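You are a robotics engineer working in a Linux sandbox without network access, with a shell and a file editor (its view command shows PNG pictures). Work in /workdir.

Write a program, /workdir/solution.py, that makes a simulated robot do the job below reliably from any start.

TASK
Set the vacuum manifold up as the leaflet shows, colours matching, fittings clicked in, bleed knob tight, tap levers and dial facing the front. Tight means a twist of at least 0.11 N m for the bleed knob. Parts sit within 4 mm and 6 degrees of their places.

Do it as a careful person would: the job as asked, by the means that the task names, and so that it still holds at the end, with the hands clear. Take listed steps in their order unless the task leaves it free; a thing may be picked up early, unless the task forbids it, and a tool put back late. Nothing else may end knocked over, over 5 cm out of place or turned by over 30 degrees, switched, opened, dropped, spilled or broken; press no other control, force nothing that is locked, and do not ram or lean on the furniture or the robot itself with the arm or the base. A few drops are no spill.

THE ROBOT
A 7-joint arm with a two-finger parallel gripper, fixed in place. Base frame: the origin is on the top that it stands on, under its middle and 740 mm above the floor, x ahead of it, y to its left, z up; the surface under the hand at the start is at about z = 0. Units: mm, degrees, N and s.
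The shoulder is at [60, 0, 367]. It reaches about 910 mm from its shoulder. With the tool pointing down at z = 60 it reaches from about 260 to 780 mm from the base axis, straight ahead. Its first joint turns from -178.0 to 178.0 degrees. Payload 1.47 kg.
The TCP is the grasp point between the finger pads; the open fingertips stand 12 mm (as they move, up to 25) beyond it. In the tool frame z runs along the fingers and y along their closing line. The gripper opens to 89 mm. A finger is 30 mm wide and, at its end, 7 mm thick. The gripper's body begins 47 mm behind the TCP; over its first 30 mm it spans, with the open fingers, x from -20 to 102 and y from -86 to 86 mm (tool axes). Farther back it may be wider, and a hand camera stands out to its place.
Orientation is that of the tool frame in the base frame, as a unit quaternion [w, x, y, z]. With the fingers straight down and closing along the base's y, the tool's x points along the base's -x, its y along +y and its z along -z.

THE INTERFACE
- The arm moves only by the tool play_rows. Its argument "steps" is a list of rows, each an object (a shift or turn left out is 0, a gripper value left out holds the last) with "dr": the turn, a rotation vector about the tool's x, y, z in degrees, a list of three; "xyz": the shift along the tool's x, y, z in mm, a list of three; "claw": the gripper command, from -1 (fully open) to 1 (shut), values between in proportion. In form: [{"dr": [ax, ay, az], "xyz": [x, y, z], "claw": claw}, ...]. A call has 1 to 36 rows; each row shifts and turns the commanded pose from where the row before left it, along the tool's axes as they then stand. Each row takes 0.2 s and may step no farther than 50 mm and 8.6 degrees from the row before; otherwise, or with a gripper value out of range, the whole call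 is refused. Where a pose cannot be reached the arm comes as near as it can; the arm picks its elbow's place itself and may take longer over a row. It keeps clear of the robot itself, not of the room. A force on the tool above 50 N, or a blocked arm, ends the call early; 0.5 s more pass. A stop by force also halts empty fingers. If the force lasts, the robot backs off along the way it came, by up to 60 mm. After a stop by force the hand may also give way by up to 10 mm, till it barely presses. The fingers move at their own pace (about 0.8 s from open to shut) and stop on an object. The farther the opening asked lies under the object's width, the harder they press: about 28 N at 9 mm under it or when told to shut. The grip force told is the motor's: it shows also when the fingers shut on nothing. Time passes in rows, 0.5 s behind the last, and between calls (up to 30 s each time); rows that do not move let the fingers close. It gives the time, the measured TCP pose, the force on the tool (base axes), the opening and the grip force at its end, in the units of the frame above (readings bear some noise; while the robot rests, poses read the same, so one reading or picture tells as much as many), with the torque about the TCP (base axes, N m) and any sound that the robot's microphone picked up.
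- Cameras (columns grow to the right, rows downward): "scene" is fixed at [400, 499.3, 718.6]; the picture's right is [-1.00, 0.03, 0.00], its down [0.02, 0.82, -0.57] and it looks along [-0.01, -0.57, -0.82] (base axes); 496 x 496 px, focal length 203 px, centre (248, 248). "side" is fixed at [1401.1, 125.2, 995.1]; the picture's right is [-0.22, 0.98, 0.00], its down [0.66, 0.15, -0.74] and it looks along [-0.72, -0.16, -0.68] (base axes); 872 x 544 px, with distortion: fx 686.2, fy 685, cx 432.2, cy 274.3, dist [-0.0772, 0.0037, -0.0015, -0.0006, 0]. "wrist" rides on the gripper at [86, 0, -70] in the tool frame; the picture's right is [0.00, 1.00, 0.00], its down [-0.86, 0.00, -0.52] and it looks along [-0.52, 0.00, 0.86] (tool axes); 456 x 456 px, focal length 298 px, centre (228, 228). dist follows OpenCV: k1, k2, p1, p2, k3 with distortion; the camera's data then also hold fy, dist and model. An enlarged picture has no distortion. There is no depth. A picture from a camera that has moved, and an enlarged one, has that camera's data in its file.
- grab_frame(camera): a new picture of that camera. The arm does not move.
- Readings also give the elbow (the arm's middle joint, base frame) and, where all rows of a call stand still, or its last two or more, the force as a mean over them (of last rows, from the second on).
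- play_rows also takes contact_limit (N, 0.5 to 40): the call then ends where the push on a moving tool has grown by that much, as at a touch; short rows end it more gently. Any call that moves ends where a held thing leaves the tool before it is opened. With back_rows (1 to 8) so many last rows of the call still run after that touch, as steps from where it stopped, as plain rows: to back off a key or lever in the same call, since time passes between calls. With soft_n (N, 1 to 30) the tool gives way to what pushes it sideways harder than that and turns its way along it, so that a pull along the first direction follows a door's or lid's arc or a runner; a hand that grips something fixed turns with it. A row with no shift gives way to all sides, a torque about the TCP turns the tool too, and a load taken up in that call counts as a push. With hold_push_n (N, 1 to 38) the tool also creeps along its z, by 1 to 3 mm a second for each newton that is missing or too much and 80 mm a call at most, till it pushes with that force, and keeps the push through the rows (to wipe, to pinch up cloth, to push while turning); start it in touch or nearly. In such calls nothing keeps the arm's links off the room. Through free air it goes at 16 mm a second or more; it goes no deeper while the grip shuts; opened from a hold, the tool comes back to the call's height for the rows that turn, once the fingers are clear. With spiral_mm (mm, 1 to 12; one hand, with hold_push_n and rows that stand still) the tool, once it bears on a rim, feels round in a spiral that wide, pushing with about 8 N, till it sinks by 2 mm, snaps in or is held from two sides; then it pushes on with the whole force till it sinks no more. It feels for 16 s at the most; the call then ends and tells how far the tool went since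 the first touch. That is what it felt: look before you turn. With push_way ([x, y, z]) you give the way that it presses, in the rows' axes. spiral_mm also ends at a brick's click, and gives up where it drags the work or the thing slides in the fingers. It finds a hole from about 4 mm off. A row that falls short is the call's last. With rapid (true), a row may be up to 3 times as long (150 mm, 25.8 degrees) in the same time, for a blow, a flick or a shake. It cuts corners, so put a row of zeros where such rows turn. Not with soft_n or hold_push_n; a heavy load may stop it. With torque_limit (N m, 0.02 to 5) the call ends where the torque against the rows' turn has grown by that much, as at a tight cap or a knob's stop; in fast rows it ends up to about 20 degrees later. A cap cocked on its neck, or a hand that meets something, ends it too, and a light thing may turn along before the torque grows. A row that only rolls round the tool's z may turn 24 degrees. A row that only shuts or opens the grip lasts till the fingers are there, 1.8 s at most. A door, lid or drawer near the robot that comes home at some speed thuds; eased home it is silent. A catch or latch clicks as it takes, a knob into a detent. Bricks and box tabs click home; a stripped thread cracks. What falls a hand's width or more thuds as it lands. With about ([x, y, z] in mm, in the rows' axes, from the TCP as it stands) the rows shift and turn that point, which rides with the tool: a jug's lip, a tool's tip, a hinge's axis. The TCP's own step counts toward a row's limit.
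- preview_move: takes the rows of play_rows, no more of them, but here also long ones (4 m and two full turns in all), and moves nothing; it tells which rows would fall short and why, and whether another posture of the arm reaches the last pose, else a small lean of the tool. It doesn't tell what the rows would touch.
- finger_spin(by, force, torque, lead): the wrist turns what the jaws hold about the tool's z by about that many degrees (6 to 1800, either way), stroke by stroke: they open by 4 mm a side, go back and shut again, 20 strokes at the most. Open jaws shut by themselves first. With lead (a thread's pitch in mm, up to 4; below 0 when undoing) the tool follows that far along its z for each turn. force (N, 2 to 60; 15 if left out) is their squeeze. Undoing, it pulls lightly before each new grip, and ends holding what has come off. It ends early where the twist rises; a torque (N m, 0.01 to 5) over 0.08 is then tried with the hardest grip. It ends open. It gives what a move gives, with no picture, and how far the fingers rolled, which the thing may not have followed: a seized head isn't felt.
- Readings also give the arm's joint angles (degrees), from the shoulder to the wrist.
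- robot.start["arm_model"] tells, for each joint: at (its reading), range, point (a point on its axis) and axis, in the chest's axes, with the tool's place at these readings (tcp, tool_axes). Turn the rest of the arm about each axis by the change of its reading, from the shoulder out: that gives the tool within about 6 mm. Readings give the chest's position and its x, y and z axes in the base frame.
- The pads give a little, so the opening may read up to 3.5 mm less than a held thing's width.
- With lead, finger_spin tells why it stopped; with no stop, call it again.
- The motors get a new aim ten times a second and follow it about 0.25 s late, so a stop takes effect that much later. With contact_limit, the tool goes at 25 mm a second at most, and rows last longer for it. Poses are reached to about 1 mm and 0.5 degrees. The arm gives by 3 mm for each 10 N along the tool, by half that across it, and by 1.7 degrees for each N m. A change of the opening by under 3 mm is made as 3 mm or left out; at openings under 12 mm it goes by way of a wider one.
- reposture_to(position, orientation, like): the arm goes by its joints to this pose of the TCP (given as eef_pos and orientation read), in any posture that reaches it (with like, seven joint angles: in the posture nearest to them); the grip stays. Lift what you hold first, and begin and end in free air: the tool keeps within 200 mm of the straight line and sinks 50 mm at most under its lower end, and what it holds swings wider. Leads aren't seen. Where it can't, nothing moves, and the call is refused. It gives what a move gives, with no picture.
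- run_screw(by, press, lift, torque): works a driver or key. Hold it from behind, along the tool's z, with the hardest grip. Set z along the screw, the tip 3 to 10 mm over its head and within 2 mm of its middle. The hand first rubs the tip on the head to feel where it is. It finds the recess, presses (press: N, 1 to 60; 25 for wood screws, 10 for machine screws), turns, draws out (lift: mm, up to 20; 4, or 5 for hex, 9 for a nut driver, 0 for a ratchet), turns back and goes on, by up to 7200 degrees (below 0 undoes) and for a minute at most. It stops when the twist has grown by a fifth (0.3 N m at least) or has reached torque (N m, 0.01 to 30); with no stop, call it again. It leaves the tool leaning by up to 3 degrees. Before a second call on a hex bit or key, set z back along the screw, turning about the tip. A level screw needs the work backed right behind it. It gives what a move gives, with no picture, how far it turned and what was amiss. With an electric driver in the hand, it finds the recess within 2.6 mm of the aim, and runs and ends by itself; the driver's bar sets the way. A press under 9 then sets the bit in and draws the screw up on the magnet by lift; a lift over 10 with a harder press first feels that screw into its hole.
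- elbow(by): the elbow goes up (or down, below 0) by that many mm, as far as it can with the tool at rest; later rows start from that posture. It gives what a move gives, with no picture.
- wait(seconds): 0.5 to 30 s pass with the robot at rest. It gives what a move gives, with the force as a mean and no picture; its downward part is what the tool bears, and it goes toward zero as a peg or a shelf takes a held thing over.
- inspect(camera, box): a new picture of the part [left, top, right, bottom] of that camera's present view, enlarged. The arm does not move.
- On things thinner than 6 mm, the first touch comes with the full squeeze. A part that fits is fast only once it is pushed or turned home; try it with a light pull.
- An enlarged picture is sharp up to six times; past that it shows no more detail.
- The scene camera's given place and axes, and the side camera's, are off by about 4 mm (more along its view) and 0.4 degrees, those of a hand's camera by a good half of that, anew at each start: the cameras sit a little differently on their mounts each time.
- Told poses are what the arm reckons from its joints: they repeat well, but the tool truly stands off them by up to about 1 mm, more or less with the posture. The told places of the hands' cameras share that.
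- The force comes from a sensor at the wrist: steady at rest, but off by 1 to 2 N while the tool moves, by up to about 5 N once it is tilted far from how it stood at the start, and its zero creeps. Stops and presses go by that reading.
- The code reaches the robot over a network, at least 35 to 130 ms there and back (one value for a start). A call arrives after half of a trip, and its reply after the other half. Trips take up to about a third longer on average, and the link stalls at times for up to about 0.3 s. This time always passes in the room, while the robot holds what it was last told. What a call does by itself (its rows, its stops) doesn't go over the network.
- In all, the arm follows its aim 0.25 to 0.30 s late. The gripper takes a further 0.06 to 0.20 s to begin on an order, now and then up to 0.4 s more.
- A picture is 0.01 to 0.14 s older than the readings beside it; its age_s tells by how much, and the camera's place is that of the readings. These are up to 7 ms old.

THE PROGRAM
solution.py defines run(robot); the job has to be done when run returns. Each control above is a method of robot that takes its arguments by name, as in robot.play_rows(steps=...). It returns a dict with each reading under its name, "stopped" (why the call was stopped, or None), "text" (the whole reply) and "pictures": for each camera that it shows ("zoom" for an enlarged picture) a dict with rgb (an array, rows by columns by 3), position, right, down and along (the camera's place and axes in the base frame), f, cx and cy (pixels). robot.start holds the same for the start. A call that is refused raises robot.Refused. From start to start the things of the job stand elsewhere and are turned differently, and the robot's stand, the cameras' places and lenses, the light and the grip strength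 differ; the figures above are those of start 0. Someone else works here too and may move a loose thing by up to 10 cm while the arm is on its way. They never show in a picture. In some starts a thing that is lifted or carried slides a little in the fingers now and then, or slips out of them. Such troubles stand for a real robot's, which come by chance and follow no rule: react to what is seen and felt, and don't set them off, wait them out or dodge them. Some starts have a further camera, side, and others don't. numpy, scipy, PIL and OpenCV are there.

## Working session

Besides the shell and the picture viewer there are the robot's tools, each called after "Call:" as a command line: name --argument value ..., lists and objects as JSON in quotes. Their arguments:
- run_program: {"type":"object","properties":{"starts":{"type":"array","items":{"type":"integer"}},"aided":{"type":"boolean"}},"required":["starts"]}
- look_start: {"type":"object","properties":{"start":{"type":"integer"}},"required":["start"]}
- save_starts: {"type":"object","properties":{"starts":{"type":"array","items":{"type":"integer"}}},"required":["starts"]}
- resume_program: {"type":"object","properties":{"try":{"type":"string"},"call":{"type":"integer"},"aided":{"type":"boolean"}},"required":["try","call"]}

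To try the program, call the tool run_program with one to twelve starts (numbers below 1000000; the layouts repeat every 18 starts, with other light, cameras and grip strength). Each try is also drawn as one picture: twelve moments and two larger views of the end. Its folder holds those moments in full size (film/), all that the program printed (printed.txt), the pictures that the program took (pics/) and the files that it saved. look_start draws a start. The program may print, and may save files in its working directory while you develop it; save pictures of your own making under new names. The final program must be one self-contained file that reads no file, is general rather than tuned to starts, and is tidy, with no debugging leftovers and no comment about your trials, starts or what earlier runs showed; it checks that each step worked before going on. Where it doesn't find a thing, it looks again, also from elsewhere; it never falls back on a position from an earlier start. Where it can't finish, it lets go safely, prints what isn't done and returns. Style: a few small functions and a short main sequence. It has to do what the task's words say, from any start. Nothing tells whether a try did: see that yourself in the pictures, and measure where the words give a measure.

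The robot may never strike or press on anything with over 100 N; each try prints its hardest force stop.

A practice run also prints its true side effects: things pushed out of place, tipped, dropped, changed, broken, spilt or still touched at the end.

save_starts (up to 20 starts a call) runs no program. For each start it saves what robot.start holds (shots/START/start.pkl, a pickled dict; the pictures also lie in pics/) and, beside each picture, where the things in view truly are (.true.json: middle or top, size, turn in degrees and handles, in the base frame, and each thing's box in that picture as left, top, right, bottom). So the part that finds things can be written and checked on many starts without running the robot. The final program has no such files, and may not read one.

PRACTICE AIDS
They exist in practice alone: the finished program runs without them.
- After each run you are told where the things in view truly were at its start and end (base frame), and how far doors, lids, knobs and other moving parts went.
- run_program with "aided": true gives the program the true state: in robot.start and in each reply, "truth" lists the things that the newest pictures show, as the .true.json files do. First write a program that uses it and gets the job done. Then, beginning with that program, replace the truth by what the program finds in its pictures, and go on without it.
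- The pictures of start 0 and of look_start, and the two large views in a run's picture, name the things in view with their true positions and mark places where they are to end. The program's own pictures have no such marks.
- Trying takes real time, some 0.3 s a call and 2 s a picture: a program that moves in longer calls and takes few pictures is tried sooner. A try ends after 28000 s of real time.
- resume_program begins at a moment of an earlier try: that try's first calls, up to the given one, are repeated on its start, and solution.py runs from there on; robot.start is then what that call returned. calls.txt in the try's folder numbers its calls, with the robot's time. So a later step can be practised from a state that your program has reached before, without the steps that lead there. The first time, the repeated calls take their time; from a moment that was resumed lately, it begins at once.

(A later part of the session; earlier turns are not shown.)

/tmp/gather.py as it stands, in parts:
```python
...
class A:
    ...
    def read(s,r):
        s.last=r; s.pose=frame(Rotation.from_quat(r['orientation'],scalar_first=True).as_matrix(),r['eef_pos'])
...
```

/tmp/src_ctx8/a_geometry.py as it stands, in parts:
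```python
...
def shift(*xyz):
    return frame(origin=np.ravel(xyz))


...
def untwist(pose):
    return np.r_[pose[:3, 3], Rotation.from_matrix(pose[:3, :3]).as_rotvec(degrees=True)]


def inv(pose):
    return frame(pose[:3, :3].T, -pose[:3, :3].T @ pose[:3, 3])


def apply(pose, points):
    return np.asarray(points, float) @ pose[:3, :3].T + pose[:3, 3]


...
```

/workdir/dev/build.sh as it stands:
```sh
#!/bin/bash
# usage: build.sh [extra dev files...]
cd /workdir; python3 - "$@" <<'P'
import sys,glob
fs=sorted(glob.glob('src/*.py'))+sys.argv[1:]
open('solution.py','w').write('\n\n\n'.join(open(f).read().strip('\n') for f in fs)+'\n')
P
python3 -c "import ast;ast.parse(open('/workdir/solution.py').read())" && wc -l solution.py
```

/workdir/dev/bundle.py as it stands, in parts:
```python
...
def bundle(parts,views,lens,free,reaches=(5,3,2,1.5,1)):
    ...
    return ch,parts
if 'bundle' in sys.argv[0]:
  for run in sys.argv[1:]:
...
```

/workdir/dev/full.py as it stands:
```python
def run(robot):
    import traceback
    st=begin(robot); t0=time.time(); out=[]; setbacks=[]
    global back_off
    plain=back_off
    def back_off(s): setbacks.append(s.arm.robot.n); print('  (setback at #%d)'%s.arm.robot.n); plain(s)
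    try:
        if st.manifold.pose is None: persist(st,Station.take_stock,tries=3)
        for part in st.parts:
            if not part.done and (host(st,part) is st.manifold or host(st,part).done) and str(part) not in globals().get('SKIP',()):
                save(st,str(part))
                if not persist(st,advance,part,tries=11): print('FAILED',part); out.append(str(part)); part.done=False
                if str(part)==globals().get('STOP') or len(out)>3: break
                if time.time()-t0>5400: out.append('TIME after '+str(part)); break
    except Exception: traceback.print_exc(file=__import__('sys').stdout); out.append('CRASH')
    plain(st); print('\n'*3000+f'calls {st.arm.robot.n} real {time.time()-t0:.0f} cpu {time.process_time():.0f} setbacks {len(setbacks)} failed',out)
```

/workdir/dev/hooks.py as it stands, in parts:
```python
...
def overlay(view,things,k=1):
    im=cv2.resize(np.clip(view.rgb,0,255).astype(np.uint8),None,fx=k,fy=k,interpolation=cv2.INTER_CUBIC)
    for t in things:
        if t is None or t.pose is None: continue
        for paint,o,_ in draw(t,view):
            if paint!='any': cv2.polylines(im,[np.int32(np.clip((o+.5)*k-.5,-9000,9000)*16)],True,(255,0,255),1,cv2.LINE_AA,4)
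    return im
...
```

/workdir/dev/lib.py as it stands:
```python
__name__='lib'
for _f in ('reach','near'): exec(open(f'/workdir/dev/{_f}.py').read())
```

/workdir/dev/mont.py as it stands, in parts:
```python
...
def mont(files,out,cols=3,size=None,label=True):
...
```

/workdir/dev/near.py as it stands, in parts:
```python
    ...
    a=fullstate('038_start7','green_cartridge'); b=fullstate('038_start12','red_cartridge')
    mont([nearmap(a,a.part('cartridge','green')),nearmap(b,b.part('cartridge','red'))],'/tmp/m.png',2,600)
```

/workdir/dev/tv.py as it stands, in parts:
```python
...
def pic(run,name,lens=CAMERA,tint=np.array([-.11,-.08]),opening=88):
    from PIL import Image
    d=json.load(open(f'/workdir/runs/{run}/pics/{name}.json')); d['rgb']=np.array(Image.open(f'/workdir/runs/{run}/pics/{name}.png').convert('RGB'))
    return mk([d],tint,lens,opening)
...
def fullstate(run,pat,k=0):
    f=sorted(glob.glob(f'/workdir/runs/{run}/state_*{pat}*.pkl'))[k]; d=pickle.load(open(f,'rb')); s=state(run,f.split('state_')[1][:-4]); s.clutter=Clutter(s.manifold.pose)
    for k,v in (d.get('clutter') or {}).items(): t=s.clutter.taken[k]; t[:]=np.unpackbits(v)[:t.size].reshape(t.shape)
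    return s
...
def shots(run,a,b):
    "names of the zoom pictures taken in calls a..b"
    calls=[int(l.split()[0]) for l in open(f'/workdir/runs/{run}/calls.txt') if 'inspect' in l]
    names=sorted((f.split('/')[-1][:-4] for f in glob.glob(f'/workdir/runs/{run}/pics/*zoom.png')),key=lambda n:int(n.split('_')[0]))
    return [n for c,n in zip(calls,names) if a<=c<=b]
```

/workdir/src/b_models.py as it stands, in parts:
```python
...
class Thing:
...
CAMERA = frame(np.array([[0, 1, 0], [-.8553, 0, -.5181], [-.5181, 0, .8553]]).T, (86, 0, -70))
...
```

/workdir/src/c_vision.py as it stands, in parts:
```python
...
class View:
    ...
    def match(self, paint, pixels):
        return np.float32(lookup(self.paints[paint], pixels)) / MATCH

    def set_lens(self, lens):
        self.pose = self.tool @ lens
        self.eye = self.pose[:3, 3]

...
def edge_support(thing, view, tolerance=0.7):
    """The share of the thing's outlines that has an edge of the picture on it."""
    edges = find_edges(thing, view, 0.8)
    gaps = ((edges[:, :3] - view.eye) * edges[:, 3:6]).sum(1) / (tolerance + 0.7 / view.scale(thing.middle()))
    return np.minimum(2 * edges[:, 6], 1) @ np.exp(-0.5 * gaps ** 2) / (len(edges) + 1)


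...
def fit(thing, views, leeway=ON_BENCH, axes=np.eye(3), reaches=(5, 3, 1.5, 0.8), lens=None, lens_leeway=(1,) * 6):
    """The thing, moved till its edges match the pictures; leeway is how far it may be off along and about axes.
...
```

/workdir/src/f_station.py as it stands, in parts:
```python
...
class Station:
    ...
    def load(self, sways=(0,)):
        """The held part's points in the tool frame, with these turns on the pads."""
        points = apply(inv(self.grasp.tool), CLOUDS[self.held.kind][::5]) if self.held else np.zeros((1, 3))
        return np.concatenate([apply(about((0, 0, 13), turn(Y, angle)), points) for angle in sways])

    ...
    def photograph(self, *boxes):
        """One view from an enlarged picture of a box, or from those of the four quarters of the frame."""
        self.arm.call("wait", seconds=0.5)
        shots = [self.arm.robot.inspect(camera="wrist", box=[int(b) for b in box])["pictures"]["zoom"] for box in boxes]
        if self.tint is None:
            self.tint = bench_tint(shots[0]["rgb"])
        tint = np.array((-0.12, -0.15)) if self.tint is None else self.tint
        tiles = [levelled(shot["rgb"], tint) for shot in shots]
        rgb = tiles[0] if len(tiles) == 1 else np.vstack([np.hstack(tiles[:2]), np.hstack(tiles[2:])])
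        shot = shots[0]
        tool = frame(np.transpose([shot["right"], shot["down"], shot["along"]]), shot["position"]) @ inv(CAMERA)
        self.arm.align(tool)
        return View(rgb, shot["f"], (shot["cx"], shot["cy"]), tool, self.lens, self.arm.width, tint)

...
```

```bash
cd /workdir; cat > dev/recal.py <<'E'
exec(open('/workdir/dev/bundle.py').read().split("if 'bundle'")[0])
from PIL import Image
def raw(run,name):
    d=json.load(open(f'/workdir/runs/{run}/pics/{name}.json')); d['rgb']=np.array(Image.open(f'/workdir/runs/{run}/pics/{name}.png').convert('RGB')); return d
def calviews(run,s):
    R=[raw(run,x) for x in shots(run,0,s.n)]; groups=[]
    for r in R:
        if groups and np.allclose(groups[-1][0]['position'],r['position'],atol=.3) and len(groups[-1])<4: groups[-1].append(r)
        else: groups.append([r])
    wide=[g for g in groups if len(g)==4]; k=[len(g) for g in groups].index(1)
    return mk(groups[k-1],s.tint),[mk(g,s.tint) for g in groups if len(g)==1][:5]
if 'recal' in sys.argv[0]:
  ims=[]
  for run in sys.argv[1:]:
    s=fullstate(run,'carrier'); w,vs=calviews(run,s)
    lens=CAMERA.copy(); w.hidden[:]=0
    fit(Thing("fingers", pose=w.tool), [w], (0.01,) * 6, reaches=(6, 4, 2, 1, 0.6, 0.6), lens=lens, lens_leeway=(2, 2, 4, 0.01, 0.01, 0.3))
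    tips=shift(apply(inv(CAMERA),(0,0,5)))
    print(run,'fingers',untwist(inv(CAMERA)@lens),len(vs))
    for lw in ((0.02, 0.02, 0.05, 0.1, 0.1, 0.03),(0.02, 0.02, 0.05, .5,.5,.03),(0.02, 0.02, 0.05, .5,.5,.5)):
        L=lens.copy()
        for v in vs: v.set_lens(L)
        f=fit(s.manifold,vs,reaches=(8, 5, 3, 2, 1.5, 1, 1),lens=L,lens_leeway=lw)
        print('   vs used',untwist(inv(tips)@inv(s.lens)@L@tips),[round(float(edge_support(f,v,.25)),2) for v in vs])
    for v in vs: v.set_lens(s.lens); ims.append(overlay(v,[s.manifold]))
  mont(ims[:5],'/tmp/m.png',3,500)
E
rm -f /tmp/m.png; OMP_NUM_THREADS=1 python3 -u dev/recal.py 040_start9 041_start10 040_start1 041_start17 041_start12
```

```text
040_start9 fingers [ 0.63  1.87  1.24  0.   -0.   -0.19] 4
   vs used [ 0. -0. -0. -0. -0.  0.] [0.59, 0.82, 0.74, 0.7]
   vs used [ 0.   -0.01 -0.01 -0.03 -0.04  0.01] [0.58, 0.79, 0.73, 0.74]
   vs used [ 0.   -0.01  0.   -0.05 -0.3   0.75] [0.58, 0.83, 0.71, 0.77]
041_start10 fingers [-1.65 -0.39 -1.32  0.    0.    0.1 ] 4
   vs used [ 0. -0. -0.  0. -0. -0.] [0.77, 0.83, 0.73, 0.53]
   vs used [-0.   -0.   -0.    0.    0.01 -0.01] [0.77, 0.83, 0.73, 0.54]
   vs used [-0.    0.01  0.01  0.09  0.62 -1.87] [0.8, 0.88, 0.72, 0.71]
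040_start1 fingers [-0.1  -1.09  3.2   0.   -0.   -0.2 ] 4
   vs used [-0. -0. -0.  0.  0. -0.] [0.79, 0.88, 0.84, 0.56]
   vs used [-0.    0.   -0.    0.01  0.01 -0.  ] [0.78, 0.88, 0.84, 0.57]
   vs used [ 0.    0.   -0.    0.04  0.28 -0.83] [0.78, 0.91, 0.84, 0.56]
041_start17 fingers [-1.22 -2.53  2.76  0.   -0.    0.14] 4
   vs used [ 0. -0. -0.  0. -0.  0.] [0.82, 0.93, 0.8, 0.84]
   vs used [ 0. -0. -0.  0. -0.  0.] [0.82, 0.93, 0.8, 0.84]
   vs used [ 0.   -0.   -0.   -0.   -0.03  0.07] [0.82, 0.93, 0.8, 0.84]
041_start12 fingers [ 0.38 -0.27 -1.41  0.   -0.   -0.26] 4
   vs used [ 0. -0. -0.  0.  0. -0.] [0.64, 0.88, 0.81, 0.8]
   vs used [-0.    0.   -0.    0.01  0.   -0.  ] [0.64, 0.88, 0.8, 0.81]
   vs used [ 0.    0.01  0.01  0.03  0.25 -0.76] [0.64, 0.92, 0.81, 0.77]
```

View /tmp/m.png

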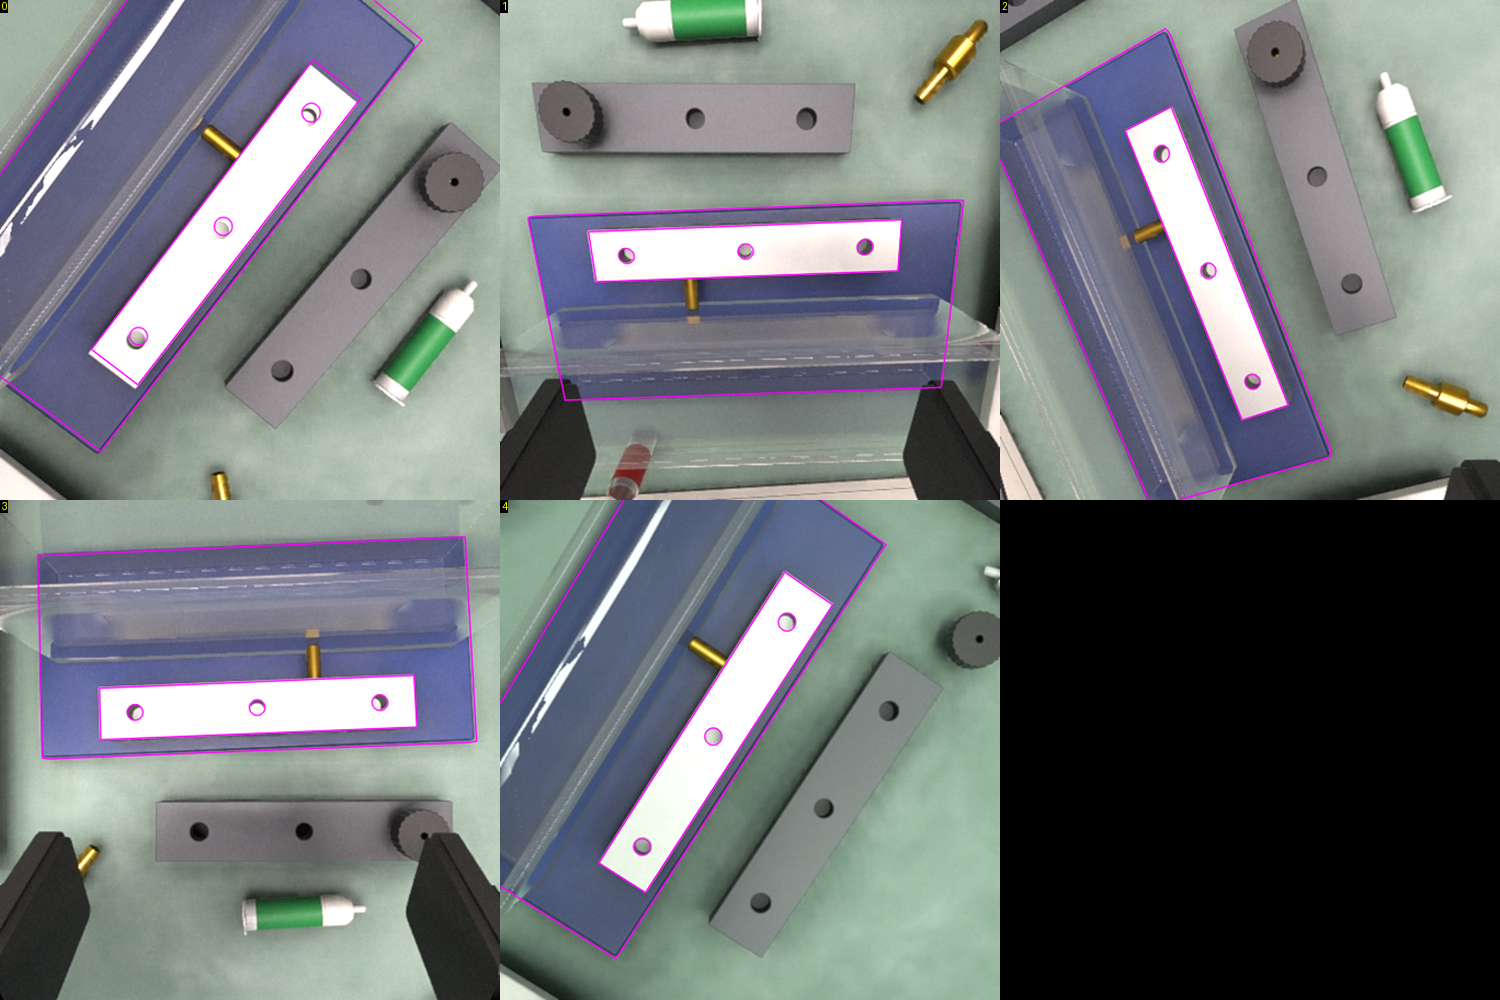

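```bash
cd /workdir; cat > dev/probes.py <<'E'
import glob,re,sys,collections
for pat in sys.argv[1:]:
  for f in sorted(glob.glob(f'/workdir/runs/{pat}_start*/printed.txt')):
    cur=None; D=collections.OrderedDict(); S=collections.Counter()
    for l in open(f):
        m=re.match(r'(\w* ?\w+) #\d+ (direct|DETOUR)',l)
        if m: cur=m[1]; D.setdefault(cur,0)
        elif l.startswith('    down') and cur: D[cur]+=1
        elif l.startswith('Trying again') and 'purpose' not in l: S[f'{cur}:'+l[14:50].strip()]+=1
    print(f.split('/')[-2].ljust(12),' '.join((k.split()[-1][:3] if k.split()[0] not in('yellow','green','blue') else '')+str(v) for k,v in D.items()),'|',dict(S) if len(S)<4 else len(S))
E
python3 dev/probes.py 038 040 041 | cut -c1-260
```

```text
038_start0   car1 via2 2 1 2 lid1 kno1 nip2 gau1 tap1 1 2 1 car1 1 1 1 | {'green cartridge:there is no clear way to go.': 1, 'blue cartridge:there is no clear way to go.': 1}
038_start12  car1 via2 1 3 2 lid1 kno1 nip1 gau1 tap1 2 1 1 1 | 4
038_start16  car1 via1 1 1 2 lid1 kno1 nip1 gau1 tap1 2 1 1 car1 1 1 1 | {'nipple:the hand was held up (stopped in row': 1}
038_start17  car1 via1 2 1 2 lid0 kno1 nip1 gau2 | {'lid:there is no way out from under the r': 9}
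038_start3   car0 lid1 kno1 nip2 gau1 tap2 1 1 1 car1 0 | 5
038_start4   car0 lid1 kno1 nip3 gau2 tap1 1 1 1 car2 3 1 1 | {'carrier:there is no way out from under the r': 9}
038_start6   car1 via2 1 1 1 lid1 kno1 nip1 gau1 tap1 1 2 2 car1 3 1 2 | {}
038_start7   car2 via2 1 1 2 lid1 kno1 nip1 gau1 tap1 2 2 1 car1 2 1 | {'yellow cartridge:the fingers cannot get at the green': 9}
040_start1   car1 via1 2 2 1 lid1 kno1 nip5 gau5 tap1 1 2 1 car1 1 1 1 | {'gauge:the fingers did not shut on the gaug': 6}
040_start11  car1 via1 1 1 1 lid2 kno1 nip2 gau2 tap1 1 1 1 car3 1 1 5 | {'nipple:the arm was held up (the held thing': 1}
040_start13  car1 via1 1 2 1 lid1 kno1 nip1 gau4 tap1 1 1 1 car1 1 1 1 | {'carrier:there is no clear way to go.': 4, 'green cartridge:the fingers did not shut on the gree': 1}
040_start14  car1 via2 2 1 lid1 kno1 nip1 gau2 tap1 1 1 1 car1 3 1 1 | {'red vial:the yellow vial is nowhere to be see': 9, 'green tap:there is no clear way to go.': 1, 'green tap:the lid is not where it was.': 1}
040_start2   car1 via1 1 1 2 lid1 kno1 nip1 gau1 tap1 2 1 1 car1 1 1 1 | {'nipple:the hand was held up (stopped in row': 1}
040_start5   car1 via9 2 10 1 lid1 kno1 nip1 gau1 tap1 2 1 1 car1 2 1 3 | {'red cartridge:the arm was held up (the held thing': 1, 'yellow cartridge:the hand was held up (stopped in row': 1}
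040_start8   car3 via1 2 1 2 lid1 kno1 nip1 gau1 tap2 1 1 1 car1 1 1 1 | {'green tap:the hand was held up (stopped in row': 1}
040_start9   car2 via1 2 1 1 lid1 kno1 nip2 gau1 tap2 2 1 1 car1 3 3 1 | {}
041_start1   car1 via2 1 1 2 lid1 kno0 nip2 gau2 tap0 1 2 1 1 1 1 | {'knob:the fingers cannot get at the knob.': 10, 'red tap:the fingers cannot get at the red ta': 7}
041_start10  car2 via1 2 2 1 lid1 kno1 nip2 gau0 tap2 1 1 2 car4 5 1 1 | 4
041_start12  car1 via1 1 1 1 lid1 kno1 nip7 gau2 tap2 2 2 1 1 1 1 | {'lid:the hand was held up (stopped in row': 1}
041_start15  car1 via1 1 1 2 lid1 kno0 nip1 gau2 tap2 1 1 1 car1 1 1 1 | {'knob:the fingers cannot get at the knob.': 10}
041_start17  car1 via1 4 39 2 lid1 kno0 nip1 gau1 tap0 1 1 1 1 1 1 | 6
041_start3   car1 via2 1 2 2 lid1 kno1 nip1 gau2 tap1 1 1 1 car1 1 1 1 | {'carrier:the carrier has moved.': 1, 'blue tap:the arm was held up (the held thing': 1}
041_start4   car1 via0 1 2 2 lid0 kno1 nip2 gau1 | {'carrier:the fingers did not shut on the carr': 1, 'red vial:the red vial is nowhere to be seen.': 10, 'lid:the lid is nowhere to be seen.': 10}
041_start7   car2 via1 1 3 1 lid1 kno1 nip1 gau1 tap2 1 1 1 car1 5 1 1 | {}
```

```bash
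cd /workdir; sed -i 's/tries=11/tries=14/' dev/full.py; dev/build.sh dev/hooks.py dev/full.py; df -h /workdir | tail -1; du -sh runs; free -m | head -2
```

```text
1879 solution.py
/dev/vda        252G  7.9G   74G  10% /
6.0G	runs
               total        used        free      shared  buff/cache   available
Mem:            3984         402        3108          13         739        3582
```

Call:
run_program --starts '[58,59,60,61,62,63,64,65]'

```text
start 58: the program ran to its end; ended at 2453 s after 1561 calls; force stops 1, the hardest at 50 N; side effects: none; picture: runs/042_start58/film.png
truly, at the start (base frame, mm): vial carrier middle [89.0, 281.0, 38.0], turned 90.0 degrees; manifold lid middle [201.0, 329.0, 22.0], turned 81.0 degrees; red vial middle [513.0, 77.0, 30.0], turned 41.0 degrees; yellow vial middle [600.0, 71.0, 30.0], turned -61.0 degrees; green vial middle [399.0, 411.0, 30.0], turned 57.0 degrees; blue vial middle [750.0, 126.0, 30.0], turned 27.0 degrees; red tap middle [638.0, 364.0, 28.0], turned 3.0 degrees; red cartridge middle [540.0, 186.0, 15.0], turned -178.0 degrees; yellow tap middle [641.0, 312.0, 28.0], turned 3.0 degrees; yellow cartridge middle [808.0, 307.0, 9.0], turned -34.0 degrees; green tap middle [644.0, 260.0, 28.0], turned 3.0 degrees; green cartridge middle [642.0, 159.0, 9.0], turned 49.0 degrees; blue tap middle [647.0, 208.0, 28.0], turned 3.0 degrees; blue cartridge middle [516.0, 142.0, 9.0], turned 21.0 degrees; brass hose nipple middle [410.0, 107.0, 8.0], turned -83.0 degrees; small dial gauge middle [493.0, 428.0, 11.0], turned -22.0 degrees
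truly, at the end (base frame, mm): vial carrier middle [400.0, 332.0, 55.0], turned 180.0 degrees; manifold lid middle [399.0, 332.0, 99.0], turned 0.0 degrees; red vial middle [320.0, 333.0, 51.0], turned 128.0 degrees; yellow vial middle [364.0, 332.0, 51.0], turned 16.0 degrees; green vial middle [436.0, 331.0, 51.0], turned 81.0 degrees; blue vial middle [480.0, 331.0, 51.0], turned 143.0 degrees; red tap middle [319.0, 327.0, 130.0], turned 0.0 degrees; red cartridge middle [319.0, 332.0, 175.0], turned 112.0 degrees; yellow tap middle [363.0, 327.0, 130.0], turned -1.0 degrees; yellow cartridge middle [363.0, 333.0, 175.0], turned 67.0 degrees; green tap middle [435.0, 327.0, 130.0], turned -1.0 degrees; green cartridge middle [435.0, 332.0, 175.0], turned 90.0 degrees; blue tap middle [479.0, 327.0, 130.0], turned 0.0 degrees; blue cartridge middle [478.0, 332.0, 175.0], turned 37.0 degrees; brass hose nipple middle [334.0, 267.0, 45.0], turned -90.0 degrees; small dial gauge middle [400.0, 267.0, 53.0], turned 0.0 degrees









































































































































































































































































































































































































































































































































































































































































































































































































































































































































































































































































































































































































































































































































































































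








































































































































































































































































































































































































































































































































































































































































































































































































































































































































































































































































































































calls 1561 real 2727 cpu 340 setbacks 0 failed []

start 59: the program ran to its end; ended at 2695 s after 1588 calls; force stops 1, the hardest at 50 N; side effects: none; picture: runs/042_start59/film.png
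truly, at the start (base frame, mm): vial carrier middle [255.0, 30.0, 38.0], turned 47.0 degrees; manifold lid middle [382.0, 48.0, 22.0], turned 44.0 degrees; red vial middle [761.0, -402.0, 30.0], turned 36.0 degrees; yellow vial middle [740.0, -155.0, 30.0], turned -141.0 degrees; green vial middle [590.0, -453.0, 30.0], turned -10.0 degrees; blue vial middle [600.0, -38.0, 30.0], turned 60.0 degrees; red tap middle [749.0, -232.0, 28.0], turned -43.0 degrees; red cartridge middle [440.0, -318.0, 9.0], turned -46.0 degrees; yellow tap middle [714.0, -270.0, 28.0], turned -43.0 degrees; yellow cartridge middle [656.0, -39.0, 9.0], turned 177.0 degrees; green tap middle [679.0, -308.0, 28.0], turned -43.0 degrees; green cartridge middle [552.0, -453.0, 9.0], turned -146.0 degrees; blue tap middle [643.0, -346.0, 28.0], turned -43.0 degrees; blue cartridge middle [693.0, -104.0, 9.0], turned 164.0 degrees; brass hose nipple middle [686.0, -71.0, 8.0], turned 48.0 degrees; small dial gauge middle [421.0, -367.0, 11.0], turned -23.0 degrees
truly, at the end (base frame, mm): vial carrier middle [552.0, -86.0, 55.0], turned 135.0 degrees; manifold lid middle [554.0, -85.0, 99.0], turned -45.0 degrees; red vial middle [495.0, -29.0, 51.0], turned -137.0 degrees; yellow vial middle [526.0, -60.0, 51.0], turned -87.0 degrees; green vial middle [576.0, -111.0, 51.0], turned 71.0 degrees; blue vial middle [607.0, -142.0, 51.0], turned 74.0 degrees; red tap middle [494.0, -31.0, 130.0], turned -44.0 degrees; red cartridge middle [498.0, -28.0, 175.0], turned 23.0 degrees; yellow tap middle [525.0, -63.0, 130.0], turned -44.0 degrees; yellow cartridge middle [529.0, -59.0, 175.0], turned -7.0 degrees; green tap middle [576.0, -114.0, 130.0], turned -43.0 degrees; green cartridge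 middle [580.0, -110.0, 175.0], turned 45.0 degrees; blue tap middle [607.0, -145.0, 130.0], turned -45.0 degrees; blue cartridge middle [611.0, -141.0, 175.0], turned -38.0 degrees; brass hose nipple middle [460.0, -83.0, 45.0], turned -136.0 degrees; small dial gauge middle [507.0, -130.0, 53.0], turned -45.0 degrees































































































































































































































































































































































































































































































































































































































































































































































































































































































































































































































































































































































































































































































































































































































































































































































































































































































































































































































































































































































































































































































































































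


















































































































































































































































































































































































calls 1588 real 2984 cpu 368 setbacks 0 failed []

start 60: the program ran to its end; ended at 2666 s after 1677 calls; force stops 1, the hardest at 50 N; side effects: none; picture: runs/042_start60/film.png
truly, at the start (base frame, mm): vial carrier middle [306.0, 151.0, 38.0], turned 34.0 degrees; manifold lid middle [387.0, 99.0, 22.0], turned 42.0 degrees; red vial middle [737.0, -130.0, 30.0], turned -111.0 degrees; yellow vial middle [781.0, -419.0, 30.0], turned -43.0 degrees; green vial middle [687.0, -91.0, 30.0], turned -169.0 degrees; blue vial middle [509.0, -264.0, 30.0], turned -34.0 degrees; red tap middle [707.0, -191.0, 28.0], turned -44.0 degrees; red cartridge middle [806.0, -306.0, 9.0], turned 132.0 degrees; yellow tap middle [671.0, -229.0, 28.0], turned -44.0 degrees; yellow cartridge middle [617.0, -52.0, 9.0], turned -55.0 degrees; green tap middle [635.0, -266.0, 28.0], turned -44.0 degrees; green cartridge middle [628.0, -390.0, 9.0], turned 127.0 degrees; blue tap middle [598.0, -303.0, 28.0], turned -44.0 degrees; blue cartridge middle [515.0, -342.0, 9.0], turned 16.0 degrees; brass hose nipple middle [389.0, -310.0, 8.0], turned -145.0 degrees; small dial gauge middle [368.0, -209.0, 11.0], turned 65.0 degrees
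truly, at the end (base frame, mm): vial carrier middle [517.0, -47.0, 55.0], turned 135.0 degrees; manifold lid middle [517.0, -47.0, 99.0], turned -45.0 degrees; red vial middle [461.0, 10.0, 51.0], turned -56.0 degrees; yellow vial middle [490.0, -21.0, 51.0], turned 67.0 degrees; green vial middle [542.0, -71.0, 51.0], turned -111.0 degrees; blue vial middle [573.0, -104.0, 51.0], turned 92.0 degrees; red tap middle [457.0, 7.0, 130.0], turned -46.0 degrees; red cartridge middle [460.0, 10.0, 175.0], turned 22.0 degrees; yellow tap middle [488.0, -25.0, 130.0], turned -45.0 degrees; yellow cartridge middle [491.0, -21.0, 175.0], turned 23.0 degrees; green tap middle [539.0, -76.0, 130.0], turned -44.0 degrees; green cartridge middle [542.0, -72.0, 175.0], turned 23.0 degrees; blue tap middle [570.0, -107.0, 130.0], turned -45.0 degrees; blue cartridge middle [573.0, -103.0, 175.0], turned 15.0 degrees; brass hose nipple middle [425.0, -47.0, 45.0], turned -104.0 degrees; small dial gauge middle [471.0, -94.0, 53.0], turned -45.0 degrees































































































































































































































































































































































































































































































































































































































































































































































































































































































































































































































































































































































































































































































































































































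


















































































































































































































































































































































































































































































































































































































































































































































































































































































































































































































































































































































calls 1677 real 3000 cpu 380 setbacks 3 failed []

start 61: the program ran to its end; ended at 2495 s after 1536 calls; force stops 2, the hardest at 50 N; side effects: none; picture: runs/042_start61/film.png
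truly, at the start (base frame, mm): vial carrier middle [410.0, 185.0, 38.0], turned 38.0 degrees; manifold lid middle [370.0, 21.0, 22.0], turned 45.0 degrees; red vial middle [696.0, -157.0, 30.0], turned 171.0 degrees; yellow vial middle [817.0, -368.0, 30.0], turned 98.0 degrees; green vial middle [380.0, -326.0, 30.0], turned 15.0 degrees; blue vial middle [583.0, -273.0, 30.0], turned -60.0 degrees; red tap middle [701.0, -276.0, 28.0], turned -46.0 degrees; red cartridge middle [558.0, -470.0, 9.0], turned -168.0 degrees; yellow tap middle [663.0, -312.0, 28.0], turned -46.0 degrees; yellow cartridge middle [772.0, -218.0, 9.0], turned -132.0 degrees; green tap middle [626.0, -349.0, 28.0], turned -46.0 degrees; green cartridge middle [784.0, -398.0, 9.0], turned -73.0 degrees; blue tap middle [588.0, -385.0, 28.0], turned -46.0 degrees; blue cartridge middle [503.0, -387.0, 9.0], turned -107.0 degrees; brass hose nipple middle [355.0, -276.0, 8.0], turned 56.0 degrees; small dial gauge middle [279.0, -168.0, 11.0], turned 36.0 degrees
truly, at the end (base frame, mm): vial carrier middle [517.0, -118.0, 55.0], turned 135.0 degrees; manifold lid middle [517.0, -117.0, 99.0], turned -45.0 degrees; red vial middle [461.0, -60.0, 51.0], turned -133.0 degrees; yellow vial middle [492.0, -92.0, 51.0], turned -67.0 degrees; green vial middle [542.0, -144.0, 51.0], turned 108.0 degrees; blue vial middle [573.0, -174.0, 51.0], turned -49.0 degrees; red tap middle [457.0, -64.0, 130.0], turned -45.0 degrees; red cartridge middle [460.0, -61.0, 175.0], turned 36.0 degrees; yellow tap middle [488.0, -95.0, 130.0], turned -45.0 degrees; yellow cartridge middle [491.0, -92.0, 175.0], turned 22.0 degrees; green tap middle [539.0, -146.0, 130.0], turned -44.0 degrees; green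 cartridge middle [542.0, -143.0, 175.0], turned -7.0 degrees; blue tap middle [570.0, -177.0, 130.0], turned -45.0 degrees; blue cartridge middle [573.0, -174.0, 175.0], turned 45.0 degrees; brass hose nipple middle [425.0, -118.0, 45.0], turned -106.0 degrees; small dial gauge middle [472.0, -165.0, 53.0], turned -45.0 degrees





















































































































































































































































































































































































































































































































































































































































































































































































































































































































































































































































































































































































































































































































































































































































































































































































































































































































































































































































































































































































































































































































































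




























































































































































































































































































































































































calls 1536 real 2907 cpu 381 setbacks 1 failed []

start 62: the program ran to its end; ended at 2173 s after 1408 calls; force stops 0; side effects: none; picture: runs/042_start62/film.png
truly, at the start (base frame, mm): vial carrier middle [680.0, 463.0, 38.0], turned -52.0 degrees; manifold lid middle [622.0, 353.0, 22.0], turned -49.0 degrees; red vial middle [279.0, -164.0, 30.0], turned -149.0 degrees; yellow vial middle [478.0, 464.0, 30.0], turned -101.0 degrees; green vial middle [438.0, -25.0, 30.0], turned 14.0 degrees; blue vial middle [553.0, 90.0, 30.0], turned 160.0 degrees; red tap middle [360.0, 1.0, 28.0], turned -135.0 degrees; red cartridge middle [444.0, 441.0, 9.0], turned -101.0 degrees; yellow tap middle [323.0, 38.0, 28.0], turned -135.0 degrees; yellow cartridge middle [346.0, -118.0, 9.0], turned 169.0 degrees; green tap middle [269.0, 44.0, 11.0], turned 139.0 degrees; green cartridge middle [278.0, 238.0, 9.0], turned 148.0 degrees; blue tap middle [250.0, 112.0, 28.0], turned -135.0 degrees; blue cartridge middle [229.0, 191.0, 9.0], turned 115.0 degrees; brass hose nipple middle [637.0, 204.0, 8.0], turned -49.0 degrees; small dial gauge middle [319.0, 279.0, 11.0], turned 168.0 degrees
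truly, at the end (base frame, mm): vial carrier middle [519.0, 190.0, 55.0], turned -135.0 degrees; manifold lid middle [516.0, 189.0, 99.0], turned -135.0 degrees; red vial middle [575.0, 246.0, 51.0], turned -141.0 degrees; yellow vial middle [544.0, 216.0, 51.0], turned 163.0 degrees; green vial middle [493.0, 165.0, 51.0], turned -22.0 degrees; blue vial middle [462.0, 133.0, 51.0], turned 119.0 degrees; red tap middle [570.0, 249.0, 130.0], turned -137.0 degrees; red cartridge middle [573.0, 245.0, 175.0], turned 90.0 degrees; yellow tap middle [538.0, 218.0, 130.0], turned -136.0 degrees; yellow cartridge middle [542.0, 214.0, 175.0], turned -96.0 degrees; green tap middle [487.0, 167.0, 130.0], turned -135.0 degrees; green cartridge middle [490.0, 163.0, 175.0], turned -75.0 degrees; blue tap middle [456.0, 136.0, 130.0], turned -136.0 degrees; blue cartridge middle [459.0, 132.0, 175.0], turned -45.0 degrees; brass hose nipple middle [518.0, 282.0, 45.0], turned 68.0 degrees; small dial gauge middle [472.0, 235.0, 53.0], turned -135.0 degrees




















































































































































































































































































































































































































































































































































































































































































































































































































































































































































































































































































































































































































































































































































































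





























































































































































































































































































































































































































































































































































































































































































































































































































































































































































































































































































































































calls 1408 real 2416 cpu 249 setbacks 1 failed []

start 63: the program ran to its end; ended at 2576 s after 1579 calls; force stops 0; side effects: none; picture: runs/042_start63/film.png
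truly, at the start (base frame, mm): vial carrier middle [66.0, 320.0, 38.0], turned 103.0 degrees; manifold lid middle [168.0, 248.0, 22.0], turned 89.0 degrees; red vial middle [430.0, 356.0, 30.0], turned -109.0 degrees; yellow vial middle [661.0, 449.0, 30.0], turned 155.0 degrees; green vial middle [487.0, 354.0, 30.0], turned -31.0 degrees; blue vial middle [501.0, 96.0, 30.0], turned 64.0 degrees; red tap middle [612.0, 295.0, 28.0], turned -1.0 degrees; red cartridge middle [714.0, 205.0, 9.0], turned 66.0 degrees; yellow tap middle [611.0, 243.0, 28.0], turned -1.0 degrees; yellow cartridge middle [703.0, 267.0, 9.0], turned -94.0 degrees; green tap middle [611.0, 191.0, 28.0], turned -1.0 degrees; green cartridge middle [373.0, 99.0, 9.0], turned 1.0 degrees; blue tap middle [610.0, 139.0, 28.0], turned -1.0 degrees; blue cartridge middle [757.0, 169.0, 9.0], turned -77.0 degrees; brass hose nipple middle [236.0, 123.0, 8.0], turned 139.0 degrees; small dial gauge middle [458.0, 23.0, 11.0], turned -45.0 degrees
truly, at the end (base frame, mm): vial carrier middle [349.0, 279.0, 55.0], turned 0.0 degrees; manifold lid middle [349.0, 280.0, 99.0], turned -1.0 degrees; red vial middle [269.0, 279.0, 51.0], turned -73.0 degrees; yellow vial middle [313.0, 279.0, 51.0], turned 63.0 degrees; green vial middle [385.0, 279.0, 51.0], turned 22.0 degrees; blue vial middle [429.0, 278.0, 51.0], turned -25.0 degrees; red tap middle [269.0, 276.0, 130.0], turned 0.0 degrees; red cartridge middle [269.0, 281.0, 175.0], turned 87.0 degrees; yellow tap middle [313.0, 275.0, 130.0], turned 0.0 degrees; yellow cartridge middle [313.0, 280.0, 175.0], turned 67.0 degrees; green tap middle [385.0, 274.0, 130.0], turned 1.0 degrees; green cartridge middle [385.0, 279.0, 175.0],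 turned 67.0 degrees; blue tap middle [429.0, 274.0, 130.0], turned 1.0 degrees; blue cartridge middle [429.0, 278.0, 175.0], turned 113.0 degrees; brass hose nipple middle [284.0, 216.0, 45.0], turned -61.0 degrees; small dial gauge middle [350.0, 216.0, 53.0], turned 0.0 degrees






































































































































































































































































































































































































































































































































































































































































































































































































































































































































































































































































































































































































































































































































































































































































































































































































































































































































































































































































































































































































































































































































































































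











































































































































































































































































































































calls 1579 real 2810 cpu 292 setbacks 1 failed []

start 64: the program ran to its end; ended at 3033 s after 1818 calls; force stops 1, the hardest at 50 N; side effects: none; picture: runs/042_start64/film.png
truly, at the start (base frame, mm): vial carrier middle [95.0, 314.0, 38.0], turned 86.0 degrees; manifold lid middle [209.0, 236.0, 22.0], turned 90.0 degrees; red vial middle [377.0, 379.0, 30.0], turned -71.0 degrees; yellow vial middle [624.0, 375.0, 30.0], turned -143.0 degrees; green vial middle [511.0, 389.0, 30.0], turned -71.0 degrees; blue vial middle [618.0, -4.0, 30.0], turned -177.0 degrees; red tap middle [650.0, 311.0, 28.0], turned 0.0 degrees; red cartridge middle [557.0, 112.0, 9.0], turned 107.0 degrees; yellow tap middle [650.0, 259.0, 28.0], turned 0.0 degrees; yellow cartridge middle [697.0, 376.0, 9.0], turned -157.0 degrees; green tap middle [650.0, 207.0, 28.0], turned 0.0 degrees; green cartridge middle [690.0, 127.0, 9.0], turned 120.0 degrees; blue tap middle [650.0, 155.0, 28.0], turned 0.0 degrees; blue cartridge middle [440.0, 381.0, 9.0], turned 156.0 degrees; brass hose nipple middle [518.0, 345.0, 8.0], turned 149.0 degrees; small dial gauge middle [647.0, 93.0, 11.0], turned 68.0 degrees
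truly, at the end (base frame, mm): vial carrier middle [400.0, 282.0, 55.0], turned 0.0 degrees; manifold lid middle [399.0, 280.0, 99.0], turned -1.0 degrees; red vial middle [320.0, 282.0, 51.0], turned -37.0 degrees; yellow vial middle [364.0, 282.0, 51.0], turned -80.0 degrees; green vial middle [436.0, 281.0, 51.0], turned -19.0 degrees; blue vial middle [480.0, 282.0, 51.0], turned -83.0 degrees; red tap middle [319.0, 276.0, 130.0], turned 0.0 degrees; red cartridge middle [319.0, 281.0, 175.0], turned 90.0 degrees; yellow tap middle [363.0, 275.0, 130.0], turned 1.0 degrees; yellow cartridge middle [363.0, 280.0, 175.0], turned 67.0 degrees; green tap middle [435.0, 274.0, 130.0], turned -1.0 degrees; green cartridge middle [435.0, 279.0, 175.0], turned 58.0 degrees; blue tap middle [479.0, 274.0, 130.0], turned -1.0 degrees; blue cartridge middle [479.0, 279.0, 175.0], turned -11.0 degrees; brass hose nipple middle [334.0, 217.0, 45.0], turned -61.0 degrees; small dial gauge middle [400.0, 216.0, 53.0], turned 0.0 degrees








































































































































































































































































































































































































































































































































































































































































































































































































































































































































































































































































































































































































































































































































































































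









































































































































































































































































































































































































































































































































































































































































































































































































































































































































































































































































































































calls 1818 real 3249 cpu 329 setbacks 3 failed []

start 65: the program ran to its end; ended at 2727 s after 1728 calls; force stops 0; side effects: none; picture: runs/042_start65/film.png
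truly, at the start (base frame, mm): vial carrier middle [44.0, 384.0, 38.0], turned 93.0 degrees; manifold lid middle [165.0, 216.0, 22.0], turned 91.0 degrees; red vial middle [366.0, 378.0, 30.0], turned -54.0 degrees; yellow vial middle [583.0, 103.0, 30.0], turned 18.0 degrees; green vial middle [738.0, 142.0, 30.0], turned 108.0 degrees; blue vial middle [460.0, 30.0, 30.0], turned 7.0 degrees; red tap middle [604.0, 313.0, 28.0], turned 2.0 degrees; red cartridge middle [475.0, 357.0, 9.0], turned -7.0 degrees; yellow tap middle [575.0, 264.0, 7.0], turned 172.0 degrees; yellow cartridge middle [762.0, 274.0, 9.0], turned 154.0 degrees; green tap middle [607.0, 209.0, 28.0], turned 2.0 degrees; green cartridge middle [628.0, 388.0, 9.0], turned -143.0 degrees; blue tap middle [608.0, 157.0, 28.0], turned 2.0 degrees; blue cartridge middle [717.0, 297.0, 9.0], turned -77.0 degrees; brass hose nipple middle [394.0, 81.0, 8.0], turned -149.0 degrees; small dial gauge middle [523.0, 28.0, 11.0], turned -128.0 degrees
truly, at the end (base frame, mm): vial carrier middle [349.0, 282.0, 55.0], turned 0.0 degrees; manifold lid middle [349.0, 282.0, 99.0], turned 0.0 degrees; red vial middle [268.0, 283.0, 51.0], turned -16.0 degrees; yellow vial middle [312.0, 282.0, 51.0], turned 90.0 degrees; green vial middle [385.0, 281.0, 51.0], turned 170.0 degrees; blue vial middle [428.0, 282.0, 51.0], turned -95.0 degrees; red tap middle [269.0, 277.0, 130.0], turned 0.0 degrees; red cartridge middle [269.0, 282.0, 175.0], turned 83.0 degrees; yellow tap middle [313.0, 277.0, 130.0], turned 0.0 degrees; yellow cartridge middle [312.0, 282.0, 175.0], turned 112.0 degrees; green tap middle [385.0, 277.0, 130.0], turned 0.0 degrees; green cartridge middle [384.0, 282.0, 175.0],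 turned 38.0 degrees; blue tap middle [428.0, 277.0, 130.0], turned -1.0 degrees; blue cartridge middle [428.0, 282.0, 175.0], turned 37.0 degrees; brass hose nipple middle [284.0, 217.0, 45.0], turned -91.0 degrees; small dial gauge middle [350.0, 217.0, 53.0], turned 0.0 degrees






































































































































































































































































































































































































































































































































































































































































































































































































































































































































































































































































































































































































































































































































































































































































































































































































































































































































































































































































































































































































































































































































































































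











































































































































































































































































































































calls 1728 real 3103 cpu 379 setbacks 0 failed []
```

```bash
cd /workdir; python3 dev/probes.py 042 | cut -c1-330; grep -c "tight after" runs/042_start*/printed.txt; grep -h "tight after" runs/042_start*/printed.txt | cut -c1-60; grep -n "50 N\|force limit\|above 50\|exceeded" runs/042_start*/printed.txt | cut -c1-220 | head -20; head -3 runs/042_start58/calls.txt; grep -n -i "stop" runs/042_start58/calls.txt | head
```

```text
042_start58  car1 via1 1 2 1 lid1 kno1 nip1 gau1 tap1 1 2 1 car3 1 1 3 | {}
042_start59  car1 via2 1 1 1 lid1 kno1 nip2 gau4 tap1 1 1 1 car1 2 1 2 | {}
042_start60  car1 via1 2 3 2 lid1 kno1 nip1 gau1 tap1 1 2 1 car1 1 5 2 | {'carrier:the hand was held up (stopped in row': 2, 'yellow cartridge:the hand was held up (stopped in row': 1}
042_start61  car1 via2 1 4 1 lid1 kno1 nip2 gau2 tap2 1 1 2 car1 1 2 1 | {'yellow cartridge:the fingers did not shut on the yell': 1}
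042_start62  car1 via1 1 2 1 lid1 kno1 nip2 gau2 tap2 1 1 2 car1 1 1 1 | {'carrier:the carrier has moved.': 1}
042_start63  car1 via2 1 2 22 lid1 kno1 nip2 gau1 tap1 1 2 1 car1 1 1 1 | {'blue vial:the blue vial does not go in.': 1}
042_start64  car1 via1 1 1 1 lid1 kno1 nip1 gau23 tap1 2 1 1 car1 1 3 1 | {'gauge:the hand was held up (stopped in row': 1, 'gauge:the gauge does not go in.': 2}
042_start65  car1 via1 2 2 2 lid1 kno1 nip2 gau1 tap1 3 1 1 car1 3 3 3 | {}
runs/042_start58/printed.txt:1
runs/042_start59/printed.txt:1
runs/042_start60/printed.txt:1
runs/042_start61/printed.txt:1
runs/042_start62/printed.txt:1
runs/042_start63/printed.txt:1
runs/042_start64/printed.txt:1
runs/042_start65/printed.txt:1
    tight after 48  F [ 0.1 -0.3 -0.2] w 41.9 fingers rolled
    tight after 48  F [ 0.2  0.3 -0.5] w 41.2 fingers rolled
    tight after 48  F [0.3 0.8 0.7] w 41.6 fingers rolled: 1
    tight after 48  F [0.3 0.2 0.1] w 41.1 fingers rolled: 1
    tight after 48  F [ 0.3 -0.9  0.6] w 41.1 fingers rolled
    tight after 48  F [ 0.  -0.2 -0.1] w 41.8 fingers rolled
    tight after 48  F [ 0.2 -0.2 -0.1] w 41.6 fingers rolled
    tight after 48  F [ 0.2  0.1 -1. ] w 41.7 fingers rolled
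runs/042_start58/printed.txt:247:    down [-0.3  0.3  7.2] F [-0.2 -0.6  0.3] w 16.6 stops so far: 1, the hardest at 50 N | row 5: touch
runs/042_start58/printed.txt:256:    down [-0.6  0.3  7.1] F [-0.3 -0.5  0.1] w 16.6 stops so far: 1, the hardest at 50 N | row 5: touch
runs/042_start58/printed.txt:265:    down [-0.2 -1.5  6.7] F [-0.3 -0.8  1.1] w 16.6 stops so far: 1, the hardest at 50 N | row 5: touch
runs/042_start60/printed.txt:298:    down [0.2 0.8 7.4] F [-0.1  0.   0.9] w 17.9 stops so far: 1, the hardest at 50 N | row 4: touch
runs/042_start60/printed.txt:307:    down [-0.7 -0.5  7.8] F [-0.2  0.   1. ] w 17.9 stops so far: 1, the hardest at 50 N | row 4: touch
runs/042_start61/printed.txt:234:    down [-0.1  0.7  7.3] F [ 0.3 -1.   1.4] w 16.7 stops so far: 1, the hardest at 50 N | row 5: touch
runs/042_start61/printed.txt:243:    down [-0.9 -0.7  7.1] F [-0.2 -1.1  2. ] w 16.7 stops so far: 1, the hardest at 50 N | row 5: touch
runs/042_start61/printed.txt:271:    down [ 0.1 -0.3  7.5] F [ 0.3 -1.   2.9] w 18.0 stops so far: 1, the hardest at 50 N | row 5: touch
runs/042_start64/printed.txt:317:    down [1.1 0.3 6.3] F [-1.3  1.2  1.8] w 17.6 stops so far: 1, the hardest at 50 N | row 5: touch
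1 0.8 s play_rows
2 2.5 s reposture_to
3 4.1 s reposture_to
```

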